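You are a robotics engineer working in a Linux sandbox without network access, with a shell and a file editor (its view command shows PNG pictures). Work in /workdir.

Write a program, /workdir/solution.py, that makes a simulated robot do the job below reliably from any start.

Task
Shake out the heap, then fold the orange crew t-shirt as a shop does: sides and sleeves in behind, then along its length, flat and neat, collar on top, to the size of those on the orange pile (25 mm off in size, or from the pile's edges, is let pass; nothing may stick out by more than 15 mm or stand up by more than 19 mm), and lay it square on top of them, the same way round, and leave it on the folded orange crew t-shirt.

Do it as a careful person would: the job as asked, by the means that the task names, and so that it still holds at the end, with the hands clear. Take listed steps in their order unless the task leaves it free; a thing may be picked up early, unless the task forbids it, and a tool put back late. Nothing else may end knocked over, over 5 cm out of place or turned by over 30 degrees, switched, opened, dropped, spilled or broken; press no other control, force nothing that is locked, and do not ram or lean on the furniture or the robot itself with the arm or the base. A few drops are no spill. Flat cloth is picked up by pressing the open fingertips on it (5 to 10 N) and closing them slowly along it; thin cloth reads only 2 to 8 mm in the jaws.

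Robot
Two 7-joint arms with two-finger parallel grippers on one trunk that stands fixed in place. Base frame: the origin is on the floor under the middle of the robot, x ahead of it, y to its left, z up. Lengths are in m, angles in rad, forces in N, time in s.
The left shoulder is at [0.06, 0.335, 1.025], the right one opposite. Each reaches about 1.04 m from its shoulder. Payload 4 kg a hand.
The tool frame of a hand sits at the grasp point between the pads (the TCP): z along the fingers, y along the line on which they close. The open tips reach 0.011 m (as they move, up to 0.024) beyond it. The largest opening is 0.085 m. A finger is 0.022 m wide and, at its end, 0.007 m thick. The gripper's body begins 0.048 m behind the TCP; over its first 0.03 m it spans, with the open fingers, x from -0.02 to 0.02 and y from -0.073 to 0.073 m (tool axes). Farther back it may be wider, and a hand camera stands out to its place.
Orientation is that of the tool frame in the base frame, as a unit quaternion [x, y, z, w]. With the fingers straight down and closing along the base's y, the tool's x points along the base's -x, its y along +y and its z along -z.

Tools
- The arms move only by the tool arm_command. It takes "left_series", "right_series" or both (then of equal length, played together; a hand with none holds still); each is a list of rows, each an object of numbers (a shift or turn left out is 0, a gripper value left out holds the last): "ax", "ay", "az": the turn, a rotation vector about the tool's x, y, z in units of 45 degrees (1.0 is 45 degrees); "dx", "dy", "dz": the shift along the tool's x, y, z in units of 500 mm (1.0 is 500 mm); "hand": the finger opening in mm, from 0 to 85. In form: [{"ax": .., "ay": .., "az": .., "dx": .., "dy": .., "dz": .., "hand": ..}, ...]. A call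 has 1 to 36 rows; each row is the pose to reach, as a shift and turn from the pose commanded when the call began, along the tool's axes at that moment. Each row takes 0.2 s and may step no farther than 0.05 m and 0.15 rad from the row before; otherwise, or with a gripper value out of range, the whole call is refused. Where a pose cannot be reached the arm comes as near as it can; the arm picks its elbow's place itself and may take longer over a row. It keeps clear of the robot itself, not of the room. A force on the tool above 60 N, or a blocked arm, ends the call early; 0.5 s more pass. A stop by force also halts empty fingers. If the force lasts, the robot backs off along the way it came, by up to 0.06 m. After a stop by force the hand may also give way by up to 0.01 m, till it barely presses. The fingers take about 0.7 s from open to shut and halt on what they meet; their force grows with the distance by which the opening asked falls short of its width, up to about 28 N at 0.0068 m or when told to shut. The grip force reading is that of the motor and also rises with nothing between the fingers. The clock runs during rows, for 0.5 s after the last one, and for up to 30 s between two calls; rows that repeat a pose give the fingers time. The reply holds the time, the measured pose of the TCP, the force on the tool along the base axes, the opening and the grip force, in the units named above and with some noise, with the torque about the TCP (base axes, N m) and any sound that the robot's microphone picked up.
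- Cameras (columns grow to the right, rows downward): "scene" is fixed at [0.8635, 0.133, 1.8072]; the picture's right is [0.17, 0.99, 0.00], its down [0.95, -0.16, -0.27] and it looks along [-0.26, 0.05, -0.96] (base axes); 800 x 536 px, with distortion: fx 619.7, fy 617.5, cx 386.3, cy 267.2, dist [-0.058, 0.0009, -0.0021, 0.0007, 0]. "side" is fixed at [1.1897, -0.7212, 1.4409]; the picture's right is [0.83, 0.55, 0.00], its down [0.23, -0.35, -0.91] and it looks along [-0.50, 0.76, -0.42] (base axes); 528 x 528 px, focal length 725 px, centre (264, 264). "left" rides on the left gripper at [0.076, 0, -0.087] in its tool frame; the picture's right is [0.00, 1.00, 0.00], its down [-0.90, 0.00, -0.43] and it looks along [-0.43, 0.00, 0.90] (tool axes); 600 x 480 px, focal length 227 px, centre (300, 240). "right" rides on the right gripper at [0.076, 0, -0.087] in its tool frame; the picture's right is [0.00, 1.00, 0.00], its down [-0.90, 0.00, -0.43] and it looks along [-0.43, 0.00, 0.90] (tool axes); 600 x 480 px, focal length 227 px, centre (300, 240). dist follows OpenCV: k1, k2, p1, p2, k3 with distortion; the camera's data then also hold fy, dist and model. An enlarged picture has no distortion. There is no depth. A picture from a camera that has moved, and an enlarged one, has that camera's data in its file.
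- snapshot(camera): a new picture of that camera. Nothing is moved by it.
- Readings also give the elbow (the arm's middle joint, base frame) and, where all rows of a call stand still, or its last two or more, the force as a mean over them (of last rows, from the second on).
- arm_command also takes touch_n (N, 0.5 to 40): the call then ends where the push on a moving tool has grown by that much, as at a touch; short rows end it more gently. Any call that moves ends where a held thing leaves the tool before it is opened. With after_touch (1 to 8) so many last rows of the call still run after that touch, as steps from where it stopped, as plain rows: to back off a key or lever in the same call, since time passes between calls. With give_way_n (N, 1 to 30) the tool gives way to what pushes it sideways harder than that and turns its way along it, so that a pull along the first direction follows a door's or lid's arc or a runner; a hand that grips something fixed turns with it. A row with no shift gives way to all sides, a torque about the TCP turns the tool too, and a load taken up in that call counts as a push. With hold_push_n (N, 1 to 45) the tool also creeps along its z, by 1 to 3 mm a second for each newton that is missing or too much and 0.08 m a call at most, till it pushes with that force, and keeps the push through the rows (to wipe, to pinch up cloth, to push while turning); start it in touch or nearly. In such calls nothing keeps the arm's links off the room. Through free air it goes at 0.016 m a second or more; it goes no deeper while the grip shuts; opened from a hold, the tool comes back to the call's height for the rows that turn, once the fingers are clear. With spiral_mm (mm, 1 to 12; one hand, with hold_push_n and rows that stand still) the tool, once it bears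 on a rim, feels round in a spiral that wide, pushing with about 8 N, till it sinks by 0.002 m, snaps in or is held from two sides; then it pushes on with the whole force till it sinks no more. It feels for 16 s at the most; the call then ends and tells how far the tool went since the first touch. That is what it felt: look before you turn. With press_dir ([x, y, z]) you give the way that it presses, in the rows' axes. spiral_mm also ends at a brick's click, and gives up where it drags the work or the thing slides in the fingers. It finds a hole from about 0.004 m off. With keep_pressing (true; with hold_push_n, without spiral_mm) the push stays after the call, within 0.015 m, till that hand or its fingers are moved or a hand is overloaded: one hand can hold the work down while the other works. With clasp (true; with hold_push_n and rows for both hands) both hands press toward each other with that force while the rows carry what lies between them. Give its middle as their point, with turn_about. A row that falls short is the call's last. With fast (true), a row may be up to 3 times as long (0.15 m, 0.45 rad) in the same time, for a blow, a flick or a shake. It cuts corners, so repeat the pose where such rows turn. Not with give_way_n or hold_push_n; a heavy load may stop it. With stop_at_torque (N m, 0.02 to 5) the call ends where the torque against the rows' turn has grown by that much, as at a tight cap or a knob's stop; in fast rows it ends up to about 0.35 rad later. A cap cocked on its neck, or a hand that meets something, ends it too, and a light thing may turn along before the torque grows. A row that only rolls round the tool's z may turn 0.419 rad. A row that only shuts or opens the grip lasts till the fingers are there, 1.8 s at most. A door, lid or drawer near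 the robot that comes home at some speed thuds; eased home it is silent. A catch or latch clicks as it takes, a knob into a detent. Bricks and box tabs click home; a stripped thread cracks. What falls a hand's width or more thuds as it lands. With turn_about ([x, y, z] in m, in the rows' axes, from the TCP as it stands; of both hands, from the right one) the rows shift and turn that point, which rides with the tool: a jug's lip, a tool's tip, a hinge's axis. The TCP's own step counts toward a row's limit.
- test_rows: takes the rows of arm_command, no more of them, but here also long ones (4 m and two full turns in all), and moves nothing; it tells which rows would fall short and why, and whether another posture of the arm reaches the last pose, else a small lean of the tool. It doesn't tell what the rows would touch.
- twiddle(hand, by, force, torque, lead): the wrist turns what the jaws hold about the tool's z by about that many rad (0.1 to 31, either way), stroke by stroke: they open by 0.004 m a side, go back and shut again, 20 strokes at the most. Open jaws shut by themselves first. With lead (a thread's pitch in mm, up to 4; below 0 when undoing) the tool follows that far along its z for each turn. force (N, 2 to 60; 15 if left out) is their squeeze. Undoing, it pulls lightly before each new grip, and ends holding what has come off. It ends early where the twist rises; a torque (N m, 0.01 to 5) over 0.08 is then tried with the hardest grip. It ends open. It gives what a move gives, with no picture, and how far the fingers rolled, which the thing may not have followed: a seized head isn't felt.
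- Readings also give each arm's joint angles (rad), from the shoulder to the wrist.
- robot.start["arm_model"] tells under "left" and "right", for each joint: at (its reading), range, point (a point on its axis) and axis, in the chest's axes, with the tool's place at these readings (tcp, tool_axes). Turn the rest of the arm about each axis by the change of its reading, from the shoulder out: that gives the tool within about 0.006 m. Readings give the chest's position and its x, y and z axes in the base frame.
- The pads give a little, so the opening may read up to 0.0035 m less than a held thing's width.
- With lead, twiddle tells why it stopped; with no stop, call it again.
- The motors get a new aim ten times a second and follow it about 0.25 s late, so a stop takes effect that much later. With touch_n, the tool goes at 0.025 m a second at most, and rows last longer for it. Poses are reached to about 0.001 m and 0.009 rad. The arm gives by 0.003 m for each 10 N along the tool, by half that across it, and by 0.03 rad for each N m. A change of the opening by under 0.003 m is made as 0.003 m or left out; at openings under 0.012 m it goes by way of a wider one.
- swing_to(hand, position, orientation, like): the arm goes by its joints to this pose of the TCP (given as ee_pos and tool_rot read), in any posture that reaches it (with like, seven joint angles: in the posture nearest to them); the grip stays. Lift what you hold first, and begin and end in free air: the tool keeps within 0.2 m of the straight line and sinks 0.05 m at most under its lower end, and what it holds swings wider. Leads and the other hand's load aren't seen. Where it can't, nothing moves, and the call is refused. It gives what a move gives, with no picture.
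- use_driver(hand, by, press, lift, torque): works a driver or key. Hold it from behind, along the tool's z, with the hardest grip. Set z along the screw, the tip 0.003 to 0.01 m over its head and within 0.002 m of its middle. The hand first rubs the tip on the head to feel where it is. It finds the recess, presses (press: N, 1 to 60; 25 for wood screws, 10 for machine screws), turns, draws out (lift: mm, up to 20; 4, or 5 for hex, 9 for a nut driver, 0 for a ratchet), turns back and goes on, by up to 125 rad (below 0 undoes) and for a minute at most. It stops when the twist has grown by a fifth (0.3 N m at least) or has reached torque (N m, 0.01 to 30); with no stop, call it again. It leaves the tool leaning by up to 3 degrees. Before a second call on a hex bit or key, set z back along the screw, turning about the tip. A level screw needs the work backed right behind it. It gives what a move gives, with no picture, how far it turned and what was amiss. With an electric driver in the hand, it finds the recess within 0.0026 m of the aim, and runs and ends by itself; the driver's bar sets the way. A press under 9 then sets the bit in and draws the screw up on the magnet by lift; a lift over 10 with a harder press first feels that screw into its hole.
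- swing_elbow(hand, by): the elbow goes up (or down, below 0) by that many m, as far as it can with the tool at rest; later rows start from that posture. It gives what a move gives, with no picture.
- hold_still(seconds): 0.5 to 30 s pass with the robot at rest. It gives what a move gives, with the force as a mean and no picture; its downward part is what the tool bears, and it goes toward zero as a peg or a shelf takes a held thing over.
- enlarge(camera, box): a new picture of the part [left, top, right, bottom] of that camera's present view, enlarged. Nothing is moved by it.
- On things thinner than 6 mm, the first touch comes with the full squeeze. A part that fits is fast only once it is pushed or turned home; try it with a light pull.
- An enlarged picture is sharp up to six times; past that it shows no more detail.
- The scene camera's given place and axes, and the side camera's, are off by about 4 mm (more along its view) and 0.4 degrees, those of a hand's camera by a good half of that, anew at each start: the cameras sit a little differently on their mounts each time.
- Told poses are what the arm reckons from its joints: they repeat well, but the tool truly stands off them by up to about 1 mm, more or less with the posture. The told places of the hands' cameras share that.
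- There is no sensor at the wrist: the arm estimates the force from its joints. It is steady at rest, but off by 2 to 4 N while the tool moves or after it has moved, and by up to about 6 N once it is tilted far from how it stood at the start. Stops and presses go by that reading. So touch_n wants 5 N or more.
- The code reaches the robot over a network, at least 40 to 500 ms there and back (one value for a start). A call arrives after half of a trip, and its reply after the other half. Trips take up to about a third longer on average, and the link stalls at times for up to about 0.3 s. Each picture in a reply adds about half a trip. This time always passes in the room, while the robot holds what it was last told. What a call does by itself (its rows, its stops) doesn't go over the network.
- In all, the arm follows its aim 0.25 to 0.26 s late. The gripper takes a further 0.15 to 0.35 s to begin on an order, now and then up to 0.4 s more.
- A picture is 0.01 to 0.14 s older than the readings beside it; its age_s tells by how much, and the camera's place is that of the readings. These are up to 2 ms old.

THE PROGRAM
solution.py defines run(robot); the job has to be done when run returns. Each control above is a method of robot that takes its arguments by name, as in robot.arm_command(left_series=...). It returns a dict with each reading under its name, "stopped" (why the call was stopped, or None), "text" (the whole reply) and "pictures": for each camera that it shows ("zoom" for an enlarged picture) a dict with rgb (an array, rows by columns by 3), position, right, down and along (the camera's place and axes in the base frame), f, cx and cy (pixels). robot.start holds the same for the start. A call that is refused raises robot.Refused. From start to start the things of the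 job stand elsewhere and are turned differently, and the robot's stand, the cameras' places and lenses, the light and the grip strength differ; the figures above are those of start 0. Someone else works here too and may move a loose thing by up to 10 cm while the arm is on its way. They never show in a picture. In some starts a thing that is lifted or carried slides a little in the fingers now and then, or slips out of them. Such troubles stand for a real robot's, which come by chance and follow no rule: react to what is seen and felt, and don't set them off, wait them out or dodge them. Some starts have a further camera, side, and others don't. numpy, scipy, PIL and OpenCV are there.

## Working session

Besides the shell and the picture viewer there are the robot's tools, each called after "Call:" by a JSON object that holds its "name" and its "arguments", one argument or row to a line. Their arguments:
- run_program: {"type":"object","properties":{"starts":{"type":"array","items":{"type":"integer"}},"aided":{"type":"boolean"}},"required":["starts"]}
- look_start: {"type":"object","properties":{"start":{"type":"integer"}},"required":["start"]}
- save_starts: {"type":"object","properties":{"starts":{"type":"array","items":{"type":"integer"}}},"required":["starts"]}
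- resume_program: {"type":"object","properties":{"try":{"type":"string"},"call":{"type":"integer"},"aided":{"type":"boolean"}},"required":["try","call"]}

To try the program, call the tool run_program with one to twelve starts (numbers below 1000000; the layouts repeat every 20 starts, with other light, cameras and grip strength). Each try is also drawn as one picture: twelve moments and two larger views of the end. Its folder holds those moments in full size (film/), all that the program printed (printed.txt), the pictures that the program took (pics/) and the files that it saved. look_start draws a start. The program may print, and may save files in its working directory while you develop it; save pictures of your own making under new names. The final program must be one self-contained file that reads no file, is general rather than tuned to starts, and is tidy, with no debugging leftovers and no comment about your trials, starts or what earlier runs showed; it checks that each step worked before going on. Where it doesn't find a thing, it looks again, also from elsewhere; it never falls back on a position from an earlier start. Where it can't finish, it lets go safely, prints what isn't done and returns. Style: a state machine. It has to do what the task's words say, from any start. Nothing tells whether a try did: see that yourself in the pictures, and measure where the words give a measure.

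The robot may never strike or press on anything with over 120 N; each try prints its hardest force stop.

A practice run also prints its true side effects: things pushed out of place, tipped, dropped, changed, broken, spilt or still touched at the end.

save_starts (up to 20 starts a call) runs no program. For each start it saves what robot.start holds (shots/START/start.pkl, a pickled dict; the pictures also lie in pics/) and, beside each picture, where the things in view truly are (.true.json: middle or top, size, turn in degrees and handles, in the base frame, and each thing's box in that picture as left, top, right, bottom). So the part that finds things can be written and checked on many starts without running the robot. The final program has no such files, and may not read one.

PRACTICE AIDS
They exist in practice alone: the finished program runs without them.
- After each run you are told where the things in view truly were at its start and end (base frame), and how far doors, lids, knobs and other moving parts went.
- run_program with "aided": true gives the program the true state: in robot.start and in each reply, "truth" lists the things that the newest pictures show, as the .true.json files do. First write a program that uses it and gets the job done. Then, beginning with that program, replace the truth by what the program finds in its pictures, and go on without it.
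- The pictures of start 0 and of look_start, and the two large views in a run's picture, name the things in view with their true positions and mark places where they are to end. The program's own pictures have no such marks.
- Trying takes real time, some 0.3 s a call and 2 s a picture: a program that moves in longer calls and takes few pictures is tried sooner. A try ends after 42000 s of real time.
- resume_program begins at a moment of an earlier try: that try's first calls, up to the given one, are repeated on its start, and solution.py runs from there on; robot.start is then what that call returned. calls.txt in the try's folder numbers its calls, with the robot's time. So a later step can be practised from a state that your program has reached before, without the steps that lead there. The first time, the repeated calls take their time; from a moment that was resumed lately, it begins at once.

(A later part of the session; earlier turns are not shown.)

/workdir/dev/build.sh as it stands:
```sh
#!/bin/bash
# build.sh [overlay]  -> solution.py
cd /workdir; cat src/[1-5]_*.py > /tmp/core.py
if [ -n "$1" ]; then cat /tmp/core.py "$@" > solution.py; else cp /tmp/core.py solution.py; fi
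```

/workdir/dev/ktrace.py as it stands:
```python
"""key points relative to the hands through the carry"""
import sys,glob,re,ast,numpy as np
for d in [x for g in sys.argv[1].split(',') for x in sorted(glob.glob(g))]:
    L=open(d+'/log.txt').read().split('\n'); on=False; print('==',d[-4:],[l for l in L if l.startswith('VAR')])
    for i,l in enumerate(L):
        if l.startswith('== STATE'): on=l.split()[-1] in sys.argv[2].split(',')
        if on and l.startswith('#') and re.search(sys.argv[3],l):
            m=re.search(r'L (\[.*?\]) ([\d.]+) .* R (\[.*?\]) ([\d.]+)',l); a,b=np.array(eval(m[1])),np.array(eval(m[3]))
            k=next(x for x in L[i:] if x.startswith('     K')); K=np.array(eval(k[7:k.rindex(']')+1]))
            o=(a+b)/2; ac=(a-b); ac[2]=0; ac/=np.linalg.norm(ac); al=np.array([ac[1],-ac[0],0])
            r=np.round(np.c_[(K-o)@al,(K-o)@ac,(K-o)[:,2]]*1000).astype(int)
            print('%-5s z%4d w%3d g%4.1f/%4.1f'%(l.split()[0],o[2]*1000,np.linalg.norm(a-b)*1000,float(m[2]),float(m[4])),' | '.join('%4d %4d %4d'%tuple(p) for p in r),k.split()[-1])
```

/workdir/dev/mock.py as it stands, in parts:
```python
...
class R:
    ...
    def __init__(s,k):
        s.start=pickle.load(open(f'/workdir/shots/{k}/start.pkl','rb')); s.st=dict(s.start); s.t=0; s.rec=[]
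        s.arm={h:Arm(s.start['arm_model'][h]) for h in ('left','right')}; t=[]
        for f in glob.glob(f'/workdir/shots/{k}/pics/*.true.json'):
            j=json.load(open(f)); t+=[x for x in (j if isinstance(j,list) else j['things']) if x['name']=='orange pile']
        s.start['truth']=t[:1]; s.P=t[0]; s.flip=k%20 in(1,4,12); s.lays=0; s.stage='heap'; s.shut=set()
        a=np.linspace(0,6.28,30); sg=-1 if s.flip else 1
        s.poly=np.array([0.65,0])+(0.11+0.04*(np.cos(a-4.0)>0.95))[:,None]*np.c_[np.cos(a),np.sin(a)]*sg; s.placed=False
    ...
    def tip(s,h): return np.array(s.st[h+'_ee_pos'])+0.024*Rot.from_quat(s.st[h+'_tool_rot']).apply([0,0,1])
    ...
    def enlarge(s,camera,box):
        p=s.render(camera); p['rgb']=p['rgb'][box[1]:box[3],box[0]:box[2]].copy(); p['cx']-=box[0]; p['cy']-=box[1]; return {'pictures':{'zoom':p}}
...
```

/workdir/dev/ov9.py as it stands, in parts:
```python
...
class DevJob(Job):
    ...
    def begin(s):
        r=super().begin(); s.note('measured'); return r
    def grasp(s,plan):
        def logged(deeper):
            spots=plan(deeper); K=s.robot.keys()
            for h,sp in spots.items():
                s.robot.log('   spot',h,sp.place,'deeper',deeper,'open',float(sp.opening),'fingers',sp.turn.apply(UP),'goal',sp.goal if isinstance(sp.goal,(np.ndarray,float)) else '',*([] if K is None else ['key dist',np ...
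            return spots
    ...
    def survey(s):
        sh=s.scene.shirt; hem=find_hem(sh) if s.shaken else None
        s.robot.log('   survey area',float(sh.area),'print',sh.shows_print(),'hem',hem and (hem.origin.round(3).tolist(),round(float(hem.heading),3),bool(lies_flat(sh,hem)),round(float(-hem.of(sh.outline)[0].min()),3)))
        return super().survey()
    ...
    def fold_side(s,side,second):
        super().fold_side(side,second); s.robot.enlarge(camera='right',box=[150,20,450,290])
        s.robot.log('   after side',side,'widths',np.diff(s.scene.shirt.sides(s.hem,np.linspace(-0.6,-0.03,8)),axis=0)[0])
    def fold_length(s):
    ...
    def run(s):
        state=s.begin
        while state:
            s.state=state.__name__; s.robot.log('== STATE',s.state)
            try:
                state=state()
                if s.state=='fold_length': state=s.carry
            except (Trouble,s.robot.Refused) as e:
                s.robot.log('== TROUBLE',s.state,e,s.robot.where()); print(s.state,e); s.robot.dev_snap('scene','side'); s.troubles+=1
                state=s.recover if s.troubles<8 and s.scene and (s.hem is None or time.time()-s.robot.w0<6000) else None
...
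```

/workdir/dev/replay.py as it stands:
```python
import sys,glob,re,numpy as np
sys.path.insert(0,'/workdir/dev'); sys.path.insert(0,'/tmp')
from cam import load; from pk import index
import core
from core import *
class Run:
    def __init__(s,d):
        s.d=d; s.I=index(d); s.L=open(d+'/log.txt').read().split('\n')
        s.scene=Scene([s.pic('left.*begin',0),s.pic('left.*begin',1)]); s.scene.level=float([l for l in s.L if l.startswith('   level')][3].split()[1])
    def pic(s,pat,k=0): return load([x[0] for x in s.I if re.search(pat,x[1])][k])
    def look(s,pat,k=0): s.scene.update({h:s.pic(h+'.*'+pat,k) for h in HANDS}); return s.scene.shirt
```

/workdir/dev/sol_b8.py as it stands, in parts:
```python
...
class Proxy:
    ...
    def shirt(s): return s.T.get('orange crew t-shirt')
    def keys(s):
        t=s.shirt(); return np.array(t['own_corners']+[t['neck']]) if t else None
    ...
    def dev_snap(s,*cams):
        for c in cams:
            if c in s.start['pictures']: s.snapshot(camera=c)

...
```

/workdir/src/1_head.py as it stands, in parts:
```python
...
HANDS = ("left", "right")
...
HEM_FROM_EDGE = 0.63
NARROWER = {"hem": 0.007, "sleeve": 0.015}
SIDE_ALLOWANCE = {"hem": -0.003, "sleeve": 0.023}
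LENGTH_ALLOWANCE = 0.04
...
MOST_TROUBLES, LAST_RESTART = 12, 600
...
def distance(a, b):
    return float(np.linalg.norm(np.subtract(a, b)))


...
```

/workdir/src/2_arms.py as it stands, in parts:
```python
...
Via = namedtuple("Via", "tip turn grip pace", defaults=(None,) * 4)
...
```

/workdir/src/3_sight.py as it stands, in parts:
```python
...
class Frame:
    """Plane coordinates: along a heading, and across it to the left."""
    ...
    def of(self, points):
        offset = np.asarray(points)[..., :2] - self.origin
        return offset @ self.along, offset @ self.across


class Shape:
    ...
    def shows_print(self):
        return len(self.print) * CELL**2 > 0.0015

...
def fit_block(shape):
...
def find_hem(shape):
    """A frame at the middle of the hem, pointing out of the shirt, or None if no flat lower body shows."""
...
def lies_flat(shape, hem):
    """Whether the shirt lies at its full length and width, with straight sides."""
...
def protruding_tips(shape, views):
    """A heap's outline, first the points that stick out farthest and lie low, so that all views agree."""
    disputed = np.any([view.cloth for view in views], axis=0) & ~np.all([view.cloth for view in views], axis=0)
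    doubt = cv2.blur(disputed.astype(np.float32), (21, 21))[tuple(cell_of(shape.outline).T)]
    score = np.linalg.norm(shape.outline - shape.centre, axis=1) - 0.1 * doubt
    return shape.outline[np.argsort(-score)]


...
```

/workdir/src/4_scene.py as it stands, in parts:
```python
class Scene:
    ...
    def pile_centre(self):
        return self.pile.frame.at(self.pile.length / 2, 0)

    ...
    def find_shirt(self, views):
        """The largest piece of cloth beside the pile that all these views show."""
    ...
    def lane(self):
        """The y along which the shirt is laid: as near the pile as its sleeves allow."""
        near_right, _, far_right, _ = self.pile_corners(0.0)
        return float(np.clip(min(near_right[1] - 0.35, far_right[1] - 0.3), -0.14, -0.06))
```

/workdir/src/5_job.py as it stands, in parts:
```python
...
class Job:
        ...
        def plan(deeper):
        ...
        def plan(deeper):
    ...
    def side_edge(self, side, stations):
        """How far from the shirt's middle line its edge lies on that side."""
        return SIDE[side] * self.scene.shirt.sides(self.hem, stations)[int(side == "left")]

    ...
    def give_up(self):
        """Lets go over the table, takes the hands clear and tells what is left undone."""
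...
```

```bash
        """Folds one side in: its own hand takes the hem corner, the other hand the sleeve."""
        sign, far, near = SIDE[side], side, OTHER[side]

        def spot(part, station, edge, outward, bite):
            crease = (self.width - NARROWER[part]) / 2
            if second:
                first = self.side_edge(OTHER[side], station + np.array([-0.03, 0, 0.03])).mean()
                crease += np.clip(crease - first, -0.012, 0.012)
            place, opening = straddle(edge, outward, bite)
            travel = sign * (self.hem.of(edge - bite * outward)[1] + self.hem.of(place)[1])
            travel -= 2 * (crease + SIDE_ALLOWANCE[part])
            return Spot(place, None, opening, -travel * sign * self.hem.across)

        def plan(deeper):
            self.follow_hem(side)
            hem = self.hem
            for inset in np.arange(0.025, 0.1, 0.004):
                edge = hem.at(-inset, sign * self.side_edge(side, [-inset])[0])
                corner = spot("hem", -0.08, edge, sign * hem.across, 0.023 + deeper)
                if (reach(far, self.table(corner.place)) < PINCH_REACH - 0.005
                        and reach(far, self.table(corner.place + corner.goal, 0.025)) < FULL_REACH - 0.012):
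                    break
            tip = self.sleeve_tip(hem, side)
            turn = level_aim(near, self.table(tip), tilt=0.75)
            closing = turn.apply([0, 1, 0])[:2]
            outward = closing * np.sign(sign * closing @ hem.across)
            sleeve = spot("sleeve", -SLEEVE_FROM_HEM + 0.02, tip, outward, 0.028 + deeper)
            return {far: corner._replace(turn=level_aim(far, self.table(corner.place), hem.heading)),
                    near: sleeve._replace(turn=turn)}

        ways, leaves = {}, {}
        for hand, (_, turn, _, travel, _) in self.grasp(plan).items():
            start = self.arms.tip(hand)[:2]
            end, arc = start + travel, min(0.36 * np.linalg.norm(travel) + 0.015, 0.075)
            last = leaned(hand, self.table(end, 0.02), turn) if hand == far else aim(0.6 * bearing(hand, end), 0.42)
            ways[hand] = [Via(self.table(start + 0.3 * travel, arc)),
                          Via(self.table(start + 0.7 * travel, arc), between(turn, last, 0.5)),
                          Via(self.table(end, fingertip_drop(last, 0.03) + (0.013 if hand == far else 0.019)), last)]
            leaves[hand] = [Via(), Via(self.table(end, 0.09) - (0.02, 0, 0))]
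        self.arms.move(ways, 0.04)
        self.look(HANDS, leaves, 0.03)

    def fold_length(self):
        """Folds the hem end over toward the robot, and leaves the collar end as long as the pile."""
        def plan(deeper):
            shirt = self.scene.shirt
            hem = shirt.far_end(fit_block(shirt).frame)
            for inset in np.arange(0.02, 0.1, 0.004):
                right, left = shirt.sides(hem, [-max(inset, 0.035)])[:, 0]
                bites = {hand: straddle(hem.at(-inset, edge), SIDE[hand] * hem.across, 0.028 + deeper)
                         for hand, edge in zip(HANDS, (left, right))}
                if all(reach(hand, self.table(place)) < PINCH_REACH - 0.003 for hand, (place, _) in bites.items()):
                    break
            travel = 2 * (BODY_LENGTH - self.length - inset) - LENGTH_ALLOWANCE
            return {hand: Spot(place, level_aim(hand, self.table(place), hem.heading), opening, -travel * hem.along,
                               -SIDE[hand] * (opening - 0.007) / 2 * hem.across)
                    for hand, (place, opening) in bites.items()}

        ways, leaves = {}, {}
        for hand, spot in self.grasp(plan).items():
            start = self.arms.tip(hand)[:2]
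            end = start + spot.goal
            ways[hand] = [Via(self.table(start + 0.5 * spot.goal, 0.35 * np.linalg.norm(spot.goal))),
                          Via(self.table(end, 0.042), aim(0, 0.6))]
            leaves[hand] = [Via(), Via(self.table(end, 0.11) - (0.03, 0, 0))]
        self.arms.move(ways, 0.04)
        self.look(HANDS, leaves, 0.036)
        _, length, width = fit_block(self.scene.shirt)
        if not -0.06 < length - self.length < 0.02 or abs(width - self.width) > 0.035:
            raise Trouble("the folded shirt is not of the pile's size")
        return self.carry

    # ------------------------------------------------------------ states: onto the pile

    def carry(self):
        """Lifts the shirt by its fold and takes it to the pile."""
        scene = self.scene
        if not any(scene.find_pile(self.over_pile(aside)) for aside in (0.0, 0.1, -0.1)):
            raise Trouble("the pile is not in view")

        def plan(deeper):
            frame, length, _ = fit_block(scene.shirt)
            right, left = scene.shirt.sides(frame, length - np.array([0.03, 0.045, 0.06])).mean(axis=1)
            spots = {}
            for hand in HANDS:
                offset = SIDE[hand] * max((left - right) / 2 - CARRY_INSET, 0.1)
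                across = (left + right) / 2 + offset
                place = frame.at(scene.shirt.ends(frame, [across])[1, 0] - 0.014 - deeper, across)
                spots[hand] = Spot(place, level_aim(hand, self.table(place), frame.heading - np.pi / 2), 0.05, offset)
            return spots

        spots = self.grasp(plan)
        clear = scene.pile_height + self.length + 0.04
        self.arms.move({hand: [Via(self.table(spot.place - (0.03, 0), 0.14)),
                               Via(self.table(spot.place - (0.13, 0), clear), aim(-np.pi / 2, 0))]
                        for hand, spot in spots.items()}, 0.04)
        self.lay_on_pile({hand: spot.goal for hand, spot in spots.items()})
        return self.inspect

    def lay_on_pile(self, offsets):
        """Lands the collar on the pile's far end, and lays the shirt from there toward the robot."""
        frame, top, length = self.scene.pile.frame, self.scene.pile_level, self.length

        def station(along, height, tilt, pace):
            while along > 0 and any(reach(hand, raised(frame.at(along, across), top + height)) > FULL_REACH - 0.003
                                    for hand, across in offsets.items()):
                along -= 0.002
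            turn = Rotation.from_rotvec(raised(-tilt * frame.across, 0)) * aim(frame.heading - np.pi / 2, 0)
            return {hand: Via(raised(frame.at(along, across), top + height), turn, None, pace)
                    for hand, across in offsets.items()}

        def through(*stations):
            self.arms.move({hand: [station(*figures)[hand] for figures in stations] for hand in HANDS})

        through((0.14, length + 0.04, 0.7, 0.045))
        through((length + 0.01, length + 0.015, 1.35, 0.05), (length, length - 0.035, 1.35, 0.05), (0.187, 0.15, 0.8, 0.04))
        through((0.018, 0.018, 0, 0.03))
        self.arms.release({hand: [Via(self.arms.tip(hand) + (-0.01, 0, 0.09))] for hand in HANDS})
        self.arms.move({"right": [Via(LOOKOUT["right"], aim(0, 0.35), OPEN)],
                        "left": [Via(self.arms.tip("left") + 0.25 * UP, aim(0, 0.13), OPEN)]}, 0.12)

    def faults(self):
        """What is amiss with the shirt on the pile."""
        shape, _, heights = self.view_pile_top()
        pile = self.scene.pile
        frame = Frame(self.scene.pile_centre(), pile.frame.heading)
        size = np.array([self.length, self.width])
        low, high = np.min(frame.of(shape.outline), axis=1), np.max(frame.of(shape.outline), axis=1)
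        lengthwise, crosswise = np.linspace(-0.42, 0.3, 30) * self.length, np.linspace(-0.38, 0.38, 20) * self.width
        fold, collar = (bulge(crosswise, end) for end in shape.ends(frame, crosswise))
        sides = max(bulge(lengthwise, side) for side in shape.sides(frame, lengthwise))
        checks = {
            "does not lie on the pile": np.median(heights) < self.scene.pile_level + 0.006,
            "does not lie front up": not shape.shows_print(),
            "is not of the pile's size": np.abs(high - low - size).max() > OFF_SIZE,
            "is off the pile's edges": np.abs([high - size / 2, low + size / 2]).max() > OFF_SIZE,
            "has a part that sticks out": max(sides, fold) > STICK_OUT,
            "has a part that stands up": heights.max() - np.median(heights) > STAND_UP,
        }
        return [fault for fault, found in checks.items() if found]

    def inspect(self):
        """Measures the shirt on the pile, and starts anew if it will not pass."""
        faults = self.faults()
        if not faults:
            print("Done: the shirt lies folded on the pile.")
            return None
        self.undone = "the shirt " + " and ".join(faults)
        print("inspect: " + self.undone)
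        return self.take_off

    # ------------------------------------------------------------ states: after a mishap

    def take_off(self):
        """Lifts the shirt off the pile by its highest part."""
        if self.arms.time() > LAST_RESTART:
            return self.give_up
        _, places, heights = self.view_pile_top()
        place, height = places[heights.argmax()], heights.max()
        if height < self.scene.pile_level + 0.018:
            raise Trouble("the shirt is not on the pile")
        tip = raised(place, height + 0.005)
        turn = level_aim("left", tip)
        self.arms.move({"left": [Via(tip + 0.08 * UP, turn, 0.06, 0.11), Via(tip, pace=0.02)]})
        self.arms.pinch({"left": 0.06}, 8)
        self.undone = "the shirt is not folded or laid on the pile"
        self.arms.move({"left": [Via(raised(place, height + 0.6), aim(0, 0.7))]}, 0.06)
        self.trails = self.spreads = 0
        self.sleeve_hand = "right"
        return self.trail

    def recover(self):
        """Goes on with what one hand still holds, or else lets go and looks anew."""
        if self.scene is None:
            return self.begin
        if len(self.arms.holding) == 1 and self.trails < 4:
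            free = OTHER[min(self.arms.holding)]
            self.sleeve_hand = self.sleeve_hand or free
            self.arms.release({free: [self.lifted(free)]}, 0.06)
            return self.trail
        self.put_down()
        try:
            self.look(HANDS, {hand: [self.lifted(hand)] for hand in HANDS})
        except Missing:
            return self.take_off
        return self.survey

    def give_up(self):
        """Lets go over the table, takes the hands clear and tells what is left undone."""
        for step in (self.put_down, lambda: self.arms.release({hand: [self.lifted(hand)] for hand in HANDS})):
            try:
                step()
            except (Trouble, self.robot.Refused) as trouble:
                print("give_up: %s" % trouble)
        print("Not done: %s." % self.undone)
        return None


def run(robot):
    Job(robot).run()
E
python3 - <<'E'
def sub(f,a,b,n=1):
    s=open(f).read(); assert s.count(a)>=1,(f,a); open(f,'w').write(s.replace(a,b,n))
S='/workdir/src/3_sight.py'
sub(S,'''        middles = self.sides(frame, stations).mean(axis=0)
        first, second = np.triu_indices(len(stations), len(stations) // 3)
        slope = np.median((middles[second] - middles[first]) / (stations[second] - stations[first]))
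        return Frame(frame.at(0, np.median(middles - slope * stations)), frame.heading + np.arctan(slope))
''','''        slope, offset = fit_line(stations, self.sides(frame, stations).mean(axis=0))
        return Frame(frame.at(0, offset), frame.heading + np.arctan(slope))

    def far_end(self, frame, half_width=0.1):
        """The frame moved ahead to where the cloth ends."""
        _, ends = self.ends(frame, np.linspace(-half_width, half_width, 15))
        return Frame(frame.at(np.median(ends), 0), frame.heading)
''')
sub(S,'''    _, hem = shape.ends(frame, np.linspace(-0.17, 0.17, 15))
    return Frame(frame.at(np.median(hem), 0), frame.heading)
''','''    return shape.far_end(frame, 0.17)
''')
sub(S,'''    first, second = np.triu_indices(len(stations), len(stations) // 3)
    rest = edge - stations * np.median((edge[second] - edge[first]) / (stations[second] - stations[first]))
    return np.abs(rest - np.median(rest)).max()
''','''    return np.abs(edge - np.polyval(fit_line(stations, edge), stations)).max()
''')
sub(S,'''def project(picture, points):''','''def fit_line(stations, values):
    """The slope and the offset of a line through the values, unmoved by a few stray ones."""
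    first, second = np.triu_indices(len(stations), len(stations) // 3)
    slope = np.median((values[second] - values[first]) / (stations[second] - stations[first]))
    return slope, np.median(values - slope * stations)


def project(picture, points):''')
E
dev/build.sh; cat > /tmp/t.py <<'E'
import sys,time; sys.path.insert(0,'/workdir/dev')
from replay import *
f=lambda v:' '.join('%4d'%round(x*1000) for x in np.ravel(v))
ims=[]
for d in sorted(glob.glob('/workdir/runs/'+sys.argv[1])):
    r=Run(d); j=Job.__new__(Job); sc=j.scene=r.scene; j.length,j.width=sc.pile.length+0.012,sc.pile.width+0.007
    ok=sc.find_pile(r.pic('enlarge.*carry')); ps=[r.pic('enlarge.*inspect',k) for k in (0,1)]
    t=time.time(); res=sc.on_pile(ps); t=time.time()-t; j.view_pile_top=lambda:res; shape,pl,h=res
    fr=Frame(sc.pile_centre(),sc.pile.frame.heading); a=np.array(fr.of(shape.outline)); lw,cw=np.linspace(-0.42,0.3,30)*j.length,np.linspace(-0.38,0.38,20)*j.width
    print(d[-4:],ok,'want',f([j.length,j.width]),'pile',f(sc.pile[1:]),f([sc.pile_level]),'size',f(np.ptp(a,axis=1)),'lo',f(a.min(1)),'hi',f(a.max(1)),'bulge',f([bulge(lw,s) for s in shape.sides(fr,lw)]+[bulge(cw,s) for s in shape.ends(fr,cw)]),'h',f(np.percentile(h,[50,75,99,100])-sc.pile_level),'print %.4f'%(len(shape.print)*CELL**2),'%.1fs'%t,j.faults())
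    v=View(ps[0],sc.pile_level+0.016); im=sample(ps[0],GRID,sc.pile_level+0.016)[...,::-1].copy(); im[tuple(cell_of(shape.outline).T)]=(0,255,0); c=cell_of(sc.pile_centre()); ims.append(im[c[0]-120:c[0]+120,c[1]-120:c[1]+120][::-1,::-1])
cv2.imwrite('/workdir/view/a.png',np.vstack([np.hstack(ims[:6]),np.hstack(ims[6:12])]))
E
cp /tmp/t.py dev/insp.py; python3 dev/insp.py '011_*'
```

```text
2000 True want  374  297 pile  354  286  784 size  373  314 lo -194 -160 hi  179  153 bulge    7    6    1    8 h   16   21   33   34 print 0.0060 0.9s []
2024 True want  374  298 pile  364  293  780 size  389  323 lo -195 -158 hi  194  165 bulge    3    5    3    7 h   33   39   49   51 print 0.0050 1.3s []
2056 True want  376  301 pile  362  294  785 size  389  329 lo -191 -159 hi  198  171 bulge    8    4    2   13 h   28   34   43   45 print 0.0061 1.0s ["is not of the pile's size"]
2067 True want  374  296 pile  363  292  784 size  378  330 lo -199 -173 hi  180  156 bulge   24    5    3    8 h   30   33   40   40 print 0.0064 1.3s ["is not of the pile's size", "is off the pile's edges", 'has a part that sticks out']
2088 True want  374  297 pile  356  286  784 size  373  304 lo -192 -153 hi  181  151 bulge    4    4    2    9 h   24   30   36   37 print 0.0066 0.8s []
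2113 True want  373  295 pile  358  289  786 size  381  321 lo -186 -156 hi  195  165 bulge   12    3    5    8 h   21   27   36   37 print 0.0057 0.8s ["is not of the pile's size"]
2129 True want  375  298 pile  358  287  782 size  388  313 lo -191 -150 hi  197  163 bulge    6    3    2   12 h   18   21   27   27 print 0.0053 0.8s []
2154 True want  375  298 pile  358  288  785 size  384  327 lo -191 -161 hi  194  166 bulge   10    7    1    7 h   24   28   36   37 print 0.0058 0.8s ["is not of the pile's size"]
2175 True want  373  299 pile  360  289  784 size  388  350 lo -201 -181 hi  188  169 bulge   24    3    2   11 h   24   28   34   37 print 0.0056 0.7s ["is not of the pile's size", "is off the pile's edges", 'has a part that sticks out']
2182 True want  377  298 pile  359  291  784 size  369  334 lo -188 -159 hi  181  175 bulge    2    7    2   10 h   24   28   40   42 print 0.0062 0.8s ["is not of the pile's size", "is off the pile's edges"]
2210 True want  372  293 pile  357  286  783 size  370  325 lo -193 -159 hi  176  166 bulge    2    5    3   11 h   24   28   37   39 print 0.0064 0.9s ["is not of the pile's size"]
2237 True want  376  300 pile  362  291  782 size  366  317 lo -193 -159 hi  173  158 bulge    4    8    2    1 h   27   36   52   52 print 0.0051 0.9s ['has a part that stands up']
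```

View /workdir/view/a.png

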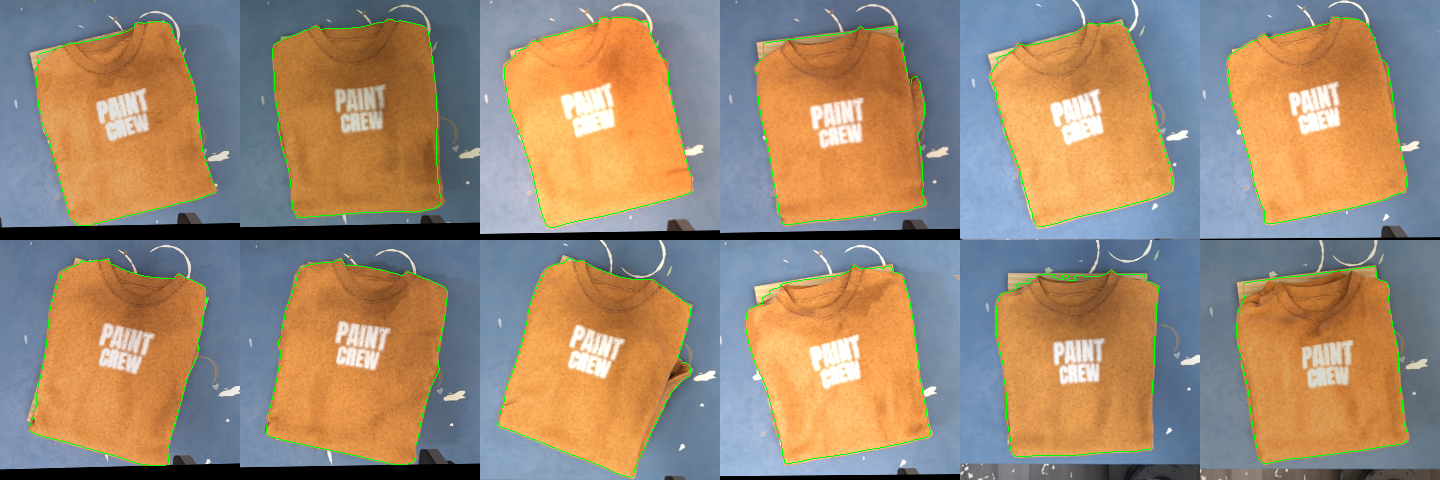

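```bash
cd /workdir && grep -h '== measured' runs/011_*/log.txt | sed 's/.*want/want/' | tr '\n' ';'; sed -i 's/NARROWER = {"hem": 0.007, "sleeve": 0.015}/NARROWER = {"hem": 0.013, "sleeve": 0.023}/; s/SIDE_ALLOWANCE = {"hem": -0.003, "sleeve": 0.023}/SIDE_ALLOWANCE = {"hem": -0.001, "sleeve": 0.024}/' src/1_head.py
cat > dev/ov10.py <<'E'

# ======================= dev overlay: batch 10 =======================
LAY={0:(0.72,0.431),1:(0.661,0.387),2:(0.708,0.397),3:(0.663,0.452),4:(0.713,0.45),5:(0.717,0.396),6:(0.65,0.444),7:(0.708,0.422),8:(0.673,0.426),9:(0.708,0.452),10:(0.639,0.456),11:(0.658,0.425),12:(0.711,0.407),13:(0.696,0.407),14:(0.715,0.419),15:(0.671,0.441),16:(0.707,0.412),17:(0.648,0.423),18:(0.637,0.4),19:(0.642,0.444)}
VAR={1:(.013,.023,''),3:(.013,.023,''),5:(.013,.023,'again'),0:(.013,.023,''),15:(.013,.023,''),6:(.027,.019,''),11:(.027,.019,''),7:(.027,.019,'again'),
     12:(.013,.023,'slip'),18:(.027,.019,'far'),19:(.013,.023,'left'),2:(.013,.023,'centre')}
INJECT=''
Proxy.WALL=13500
class DevJob(Job):
    def note(s,tag):
        sc=s.scene; R=s.robot
        R.log('==',tag,'level',sc.level,'edge',float(sc.near_edge),'lane',sc.lane(),'pile',sc.pile_centre(),round(np.degrees(sc.pile.frame.heading),1),float(sc.pile.length),float(sc.pile.width),'top',float(sc.pile_level),'want',float(s.length),float(s.width))
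    def begin(s):
        r=super().begin(); s.note('measured'); sh=s.scene.shirt
        if INJECT=='far':
            v=list(s.scene.views.values()); t=protruding_tips(s.scene.find_shirt(v),v)[0]; s.wanted=2*sh.centre-t
        if INJECT=='left': s.picker='left'
        return r
    def corner_spot(s,hand,corner,inset,yaw=None):
        global INJECT
        if INJECT=='centre': INJECT=''; inset=0.055
        return super().corner_spot(hand,corner,inset,yaw)
    def hold_up(s,*a):
        global INJECT
        super().hold_up(*a)
        if INJECT=='slip' and s.state=='spread':
            INJECT=''; s.arms.holding.discard('left'); s.arms.move({'left':[Via(grip=0.04),Via(),Via(s.arms.tip('left')+(-0.03,0.03,0.03)),Via(grip=0.0),Via()]}); s.arms.holding.add('left')
    def grasp(s,plan):
        def logged(deeper):
            spots=plan(deeper); K=s.robot.keys()
            for h,sp in spots.items():
                s.robot.log('   spot',h,sp.place,'deeper',deeper,'open',float(sp.opening),'goal',sp.goal if isinstance(sp.goal,(np.ndarray,float)) else '',*([] if K is None else ['key dist',np.linalg.norm(K[:,:2]-sp.place,axis=1)]))
            return spots
        r=super().grasp(logged); s.robot.log('   level',s.scene.level)
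        if s.state=='fold_length': s.robot.dev_snap(*r)
        return r
    def survey(s):
        sh=s.scene.shirt; hem=find_hem(sh) if s.shaken else None
        s.robot.log('   survey area',float(sh.area),'print',sh.shows_print(),'hem',hem and (hem.origin.round(3).tolist(),round(float(hem.heading),3),bool(lies_flat(sh,hem)),round(float(-hem.of(sh.outline)[0].min()),3)))
        return super().survey()
    def fold_side(s,side,second):
        super().fold_side(side,second)
        if second: s.robot.enlarge(camera='right',box=[150,20,450,290])
        s.robot.log('   after side',side,*[(s.side_edge(h,np.linspace(-0.6,-0.03,8))*1000).round().astype(int).tolist() for h in HANDS])
    def fold_length(s):
        try: return super().fold_length()
        finally:
            b=fit_block(s.scene.shirt); s.robot.log('   packet',b.frame.origin,round(np.degrees(b.frame.heading),1),float(b.length),float(b.width)); s.robot.enlarge(camera='right',box=[190,100,410,290])
    def lay_on_pile(s,offsets):
        s.note('landing'); super().lay_on_pile(offsets)
    def view_pile_top(s):
        r=shape,_,h=super().view_pile_top(); fr=Frame(s.scene.pile_centre(),s.scene.pile.frame.heading); a=np.array(fr.of(shape.outline))
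        s.robot.log('   TOP size',np.ptp(a,axis=1),'lo',a.min(1),'hi',a.max(1),'h',np.percentile(h,[50,75,100])-s.scene.pile_level); return r
    def inspect(s):
        global INJECT
        r=super().inspect(); s.robot.dev_snap('side'); s.robot.log('   FINAL',r and s.undone,s.robot.shirt())
        if INJECT=='again': INJECT=''; return s.take_off
        return r if not s.robot.T else None
    def run(s):
        state=s.begin
        while state:
            s.state=state.__name__; s.robot.log('== STATE',s.state)
            try: state=state()
            except (Trouble,s.robot.Refused) as e:
                s.robot.log('== TROUBLE',s.state,e); print(s.state,e); s.robot.dev_snap('scene','side'); s.troubles+=1
                state=s.recover if s.troubles<MOST_TROUBLES else s.give_up
class DevArms(Arms):
    def move(s,ways,*a,**k):
        super().move(ways,*a,**k)
        if s.holding and s.job.state in('carry','take_off') and s.tip('left')[2]>0.9: s.robot.dev_snap('side')
def run(robot):
    global INJECT
    R=Proxy(robot)
    if 'orange pile' in R.T:
        p=R.T['orange pile']['top'][:2]; key=min(VAR,key=lambda k:distance(LAY[k],p))
        NARROWER['hem'],NARROWER['sleeve'],INJECT=VAR[key]; R.log('VAR',key,VAR[key])
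    else: R.armed=False
    job=DevJob(R); job.arms=DevArms(R); job.arms.job=job
    try: job.run()
    except Exception as e:
        R.armed=False; R.log(traceback.format_exc()); print('error',repr(e)); R.dev_snap('scene','side','left','right')
E
cat dev/mock.py
```

```text
want 0.374 0.297;want 0.374 0.298;want 0.376 0.301;want 0.374 0.296;want 0.374 0.297;want 0.373 0.295;want 0.375 0.298;want 0.375 0.298;want 0.373 0.299;want 0.377 0.298;want 0.372 0.293;want 0.376 0.3;"""kinematic mock with a synthetic scene whose shirt follows the stages"""
import pickle,sys,numpy as np,os,glob,json,cv2,time
sys.path.insert(0,'/workdir/dev'); from kin import *
ns={}; exec(compile(open('/workdir/solution.py').read(),'solution.py','exec'),ns)
class Refused(Exception): pass
rng=np.random.default_rng(0); RES=0.002; O=np.array([-0.3,-1.2])
def px(P): return np.round((np.asarray(P)-O)[:,::-1]/RES).astype(np.int32)
noise=cv2.GaussianBlur(rng.normal(size=(1100,1300)).astype(np.float32),(0,0),2)[...,None]*40
def lay(poly,col,im):
    m=np.zeros(im.shape[:2],np.uint8); cv2.fillPoly(m,[px(poly)],1); im[m>0]=(np.array(col)+noise*0.7)[m>0]
def body(c,l=1,r=1):
    half=lambda w:[(0,.23),(.41,.23),(.54,.29),(.61,.2),(.67,.08),(.655,0)] if w else [(0,.146),(.648,.146),(.67,.08),(.655,0)]
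    return [(c[0]-u,c[1]+v) for u,v in half(l)]+[(c[0]-u,c[1]-v) for u,v in half(r)[::-1]]
class R:
    Refused=Refused
    def __init__(s,k):
        s.start=pickle.load(open(f'/workdir/shots/{k}/start.pkl','rb')); s.st=dict(s.start); s.t=0; s.rec=[]
        s.arm={h:Arm(s.start['arm_model'][h]) for h in ('left','right')}; t=[]
        for f in glob.glob(f'/workdir/shots/{k}/pics/*.true.json'):
            j=json.load(open(f)); t+=[x for x in (j if isinstance(j,list) else j['things']) if x['name']=='orange pile']
        s.start['truth']=t[:1]; s.P=t[0]; s.flip=k%20 in(1,4,12); s.lays=0; s.stage='heap'; s.shut=set()
        a=np.linspace(0,6.28,30); sg=-1 if s.flip else 1
        s.poly=np.array([0.65,0])+(0.11+0.04*(np.cos(a-4.0)>0.95))[:,None]*np.c_[np.cos(a),np.sin(a)]*sg; s.placed=False
    def tag(s):
        import traceback; return '/'.join(f.name for f in traceback.extract_stack() if f.name in('pick','trail','span','hang_by_sleeves','spread','fold_side','fold_length','carry','carry_c','inspect','pair','look','grasp','release'))
    def tip(s,h): return np.array(s.st[h+'_ee_pos'])+0.024*Rot.from_quat(s.st[h+'_tool_rot']).apply([0,0,1])
    def follow(s,kw):
        import traceback; w=[f.name for f in traceback.extract_stack()]; l,r=s.tip('left'),s.tip('right'); m=(l+r)/2
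        if 'trail' in w and 'grasp' not in w: s.poly=[(0.62,0.03),(0.72,-0.2),(0.7,-0.45),(0.55,-0.45),(0.54,-0.2)]
        if 'lay_toward_robot' in w:
            s.poly=[l[:2],(0.86,m[1]+0.14),(0.8,m[1]+0.02),r[:2]] if 'span' in w else [l[:2],(0.56,m[1]+.23),(0.93,m[1]+.23),(0.93,m[1]-.23),(0.56,m[1]-.23),r[:2]]
        elif 'draw' in w: s.c=(m[0]+0.017,m[1]); s.poly=body(s.c); s.folds=0
        if 'fold_side' in w and 'release' in w: s.folds+=1; s.poly=body(s.c,0,s.folds==1)
        if 'fold_length_a' in w and 'grasp' not in w and 'look' not in w and 'pair' not in w:
            s.poly=[(0.41,s.c[1]+.146),(0.85,s.c[1]+.146),(0.85,s.c[1]-.146),(0.41,s.c[1]-.146)]
        if 'fold_length' in w and 'release' in w:
            y=s.c[1]; s.poly=[(0.51,y+.146),(0.848,y+.146),(0.87,y+.08),(0.855,y),(0.87,y-.08),(0.848,y-.146),(0.51,y-.146)] if 'fold_length_a' in w else [(0.73,y+.146),(0.39,y+.146),(0.365,y+.08),(0.38,y),(0.365,y-.08),(0.39,y-.146),(0.73,y-.146)]
        if ('carry' in w or 'carry_c' in w) and 'release' in w: s.placed=True
    def render(s,h,zoom=1):
        r=Rot.from_quat(s.st[h+'_tool_rot']); p=dict(position=np.array(s.st[h+'_ee_pos'])+r.apply([0.076,0,-0.087]),right=r.apply([0,1,0]),down=r.apply([-0.903,0,-0.43]),along=r.apply([-0.43,0,0.903]),f=227.,cx=300.,cy=240.)
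        u,v=np.meshgrid(np.arange(600),np.arange(480)); d=p['along']+((u-300)/227)[...,None]*p['right']+((v-240)/227)[...,None]*p['down']
        def plane(im,z):
            t=(z-p['position'][2])/np.minimum(d[...,2],-1e-3); q=((p['position']+d*t[...,None])[...,:2]-O)/RES
            return cv2.remap(im,q[...,1].astype(np.float32),q[...,0].astype(np.float32),cv2.INTER_LINEAR)
        im=np.full((1100,1300,3),100,np.float32); lay([(.4,-.46),(1.22,-.46),(1.22,.78),(.4,.78)],(100,140,190),im)
        if not s.placed: lay(s.poly,(225,140,60),im)
        out=plane(im,0.74); a=np.radians(s.P['yaw']+90); U=np.array([np.cos(a),np.sin(a)]); V=np.array([-U[1],U[0]]); c=np.array(s.P['top'][:2])
        im=np.zeros((1100,1300,3),np.float32); lay([c+x*U+y*V for x,y in [(-.186,.143),(.164,.143),(.186,.08),(.17,0),(.186,-.08),(.164,-.143),(-.186,-.143)]],(225,140,60),im)
        lay([c+x*U+y*V for x,y in [(-.04,.04),(.04,.04),(.04,-.04),(-.04,-.04)]],(235,235,235),im)
        for z in (0.75,0.77,0.787+0.02*s.placed):
            o=plane(im,z); m=o[...,0]>150; out[m]=o[m]
        p['rgb']=np.clip(out,0,255).astype(np.uint8); return p
    def upd(s,h):
        a=s.arm[h]; p,Rm,_,P=a.fk(a.q); s.st[h+'_ee_pos']=p.tolist(); s.st[h+'_tool_rot']=Rot.from_matrix(Rm).as_quat().tolist(); s.st[h+'_joint angles']=a.q.tolist(); s.st[h+'_elbow']=P[3].tolist()
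    def links(s,h):
        a=s.arm[h]; p,Rm,_,P=a.fk(a.q); t=np.linspace(0,1,7)[:,None]
        return np.vstack([P[3]+(P[5]-P[3])*t,P[5]+(p-P[5])*t,p+Rm@[0.076,0,-0.087]])
    def arm_command(s,fast=False,**kw):
        text='a: b'; hs=[h for h in ('left','right') if h+'_series' in kw]; n=len(kw[hs[0]+'_series']); assert 1<=n<=36 and all(len(kw[h+'_series'])==n for h in hs)
        z={h:(np.array(s.st[h+'_ee_pos']),Rot.from_quat(s.st[h+'_tool_rot'])) for h in hs}; prev=dict(z); stop=None; near=9
        for i in range(n):
            dur=0.2; short=False
            for h in hs:
                x=kw[h+'_series'][i]; a=s.arm[h]; (p0,r0),(p,r)=z[h],prev[h]
                q=p0+r0.apply([x['dx']*.5,x['dy']*.5,x['dz']*.5]); u=r0*Rot.from_rotvec(np.array([x['ax'],x['ay'],x['az']])*np.pi/4); k=3 if fast else 1
                assert np.linalg.norm(q-p)<=0.05*k and (r.inv()*u).magnitude()<=0.15*k
                assert not(fast and 'hold_push_n' in kw)
                q0=a.q.copy()
                for f in (0.5,1): a.q,ep,er=a.ik(p+(q-p)*f,(r*Rot.from_rotvec((r.inv()*u).as_rotvec()*f)).as_matrix())
                dur=max(dur,np.abs(a.q-q0).max()/1.1); prev[h]=q,u; s.upd(h)
                if ep>0.005 or er>0.03: text+='\n%s out of reach row %d %.3f %.2f'%(h,i+1,ep,er); short=True
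                if 'hand' in x:
                    assert 0<=x['hand']<=85; s.st[h+'_finger_gap']=max(x['hand']/1000,0.003)
            s.rec.append((s.tag(),[(np.round(s.st[h+'_ee_pos'],4).tolist() if h not in hs else prev[h][0].round(4).tolist(),np.round(s.st[h+'_tool_rot'] if h not in hs else prev[h][1].as_quat(),4).tolist()) for h in ('left','right')])); s.t+=dur; A,B=s.links('left'),s.links('right'); near=min(near,np.linalg.norm(A[:,None]-B,axis=2).min())
            if 'touch_n' in kw and len(hs)==2:
                import traceback; w=[f.name for f in traceback.extract_stack()]
                if np.linalg.norm(s.tip('left')-s.tip('right'))>(0.79 if 'span' in w else 0.69 if 'hang_by_sleeves' in w else 0.425): stop='stopped in row %d: changed by as much as was asked'%(i+1); text+='\n'+stop; break
            if short: break
        if near<0.16: text+='\nARMS NEAR %.3f'%near
        s.t+=0.7+2*('hold_push_n' in kw); s.st['time']=round(s.t,1); s.st['text']=text; s.st['stopped']=stop; s.follow(kw)
        return dict(s.st)
    def swing_to(s,hand,position,orientation,like):
        a=s.arm[hand]; a.q,_,_=a.ik(np.array(position),Rot.from_quat(orientation).as_matrix(),np.array(like,float),80); s.upd(hand); s.t+=7.5; s.st['time']=round(s.t,1); s.st['text']='a: b'; s.st['stopped']=None; return dict(s.st)
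    def snapshot(s,camera): s.t+=0.25; return {'pictures':{camera:s.render(camera) if camera in s.arm else None}}
    def enlarge(s,camera,box):
        p=s.render(camera); p['rgb']=p['rgb'][box[1]:box[3],box[0]:box[2]].copy(); p['cx']-=box[0]; p['cy']-=box[1]; return {'pictures':{'zoom':p}}
for k in map(int,sys.argv[1:]):
    os.makedirs(f'/tmp/m/{k}',exist_ok=True); os.chdir(f'/tmp/m/{k}')
    if os.path.exists('log.txt'): os.remove('log.txt')
    r=R(k); ns['run'](r); pickle.dump(r.rec,open('rec.pkl','wb')); L=open('log.txt').read() if os.path.exists('log.txt') else ''; print(k,round(r.t),'s; shortfalls',L.count('out of reach'),'near',L.count('ARMS NEAR'),'swings',L.count('swing'))
```

```bash
cd /workdir && python3 - <<'E'
f='dev/mock.py'; s=open(f).read()
s=s.replace("s.poly=[(0.62,0.03),(0.72,-0.2),(0.7,-0.45),(0.55,-0.45),(0.54,-0.2)]","s.placed=False; s.poly=[(0.62,0.03),(0.72,-0.2),(0.7,-0.45),(0.55,-0.45),(0.54,-0.2)] if s.st['right_finger_gap']<0.01 else [(0.62,-0.2),(0.72,0.0),(0.7,0.2),(0.55,0.2),(0.54,0.0)]")
s=s.replace("'pair','look'","'take_off','put_down','look'")
open(f,'w').write(s)
E
dev/build.sh dev/ov_log.py dev/ov10.py; rm -rf /tmp/m; (python3 dev/mock.py 0 1 3 5 15 6 > /tmp/m1.txt 2>&1 &  python3 dev/mock.py 11 7 12 18 19 2 > /tmp/m2.txt 2>&1; wait); cat /tmp/m1.txt /tmp/m2.txt | cut -c1-200; for k in 5 7 19; do grep -B1 -E 'out of reach|NEAR 0.1[0-3]|NEAR 0.0' /tmp/m/$k/log.txt | cut -c1-170; done; grep -h -E 'TOP|packet' /tmp/m/0/log.txt
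```

```text
Done: the shirt lies folded on the pile.
0 202 s; shortfalls 0 near 9 swings 4
Done: the shirt lies folded on the pile.
1 203 s; shortfalls 0 near 9 swings 4
Done: the shirt lies folded on the pile.
3 204 s; shortfalls 0 near 10 swings 4
Done: the shirt lies folded on the pile.
Done: the shirt lies folded on the pile.
5 398 s; shortfalls 0 near 18 swings 7
Done: the shirt lies folded on the pile.
15 203 s; shortfalls 0 near 7 swings 4
Done: the shirt lies folded on the pile.
6 204 s; shortfalls 0 near 13 swings 4
Done: the shirt lies folded on the pile.
11 203 s; shortfalls 0 near 11 swings 4
Done: the shirt lies folded on the pile.
Done: the shirt lies folded on the pile.
7 398 s; shortfalls 0 near 24 swings 7
Done: the shirt lies folded on the pile.
12 204 s; shortfalls 0 near 10 swings 4
Done: the shirt lies folded on the pile.
18 203 s; shortfalls 0 near 8 swings 4
Not done: the shirt is not folded or laid on the pile.
19 641 s; shortfalls 0 near 0 swings 8
Done: the shirt lies folded on the pile.
2 202 s; shortfalls 0 near 6 swings 4
   packet [0.366, -0.106] 0.0 0.364 0.292
   TOP size [0.379, 0.291] lo [-0.189, -0.146] hi [0.19, 0.146] h [0.024, 0.024, 0.025]
```

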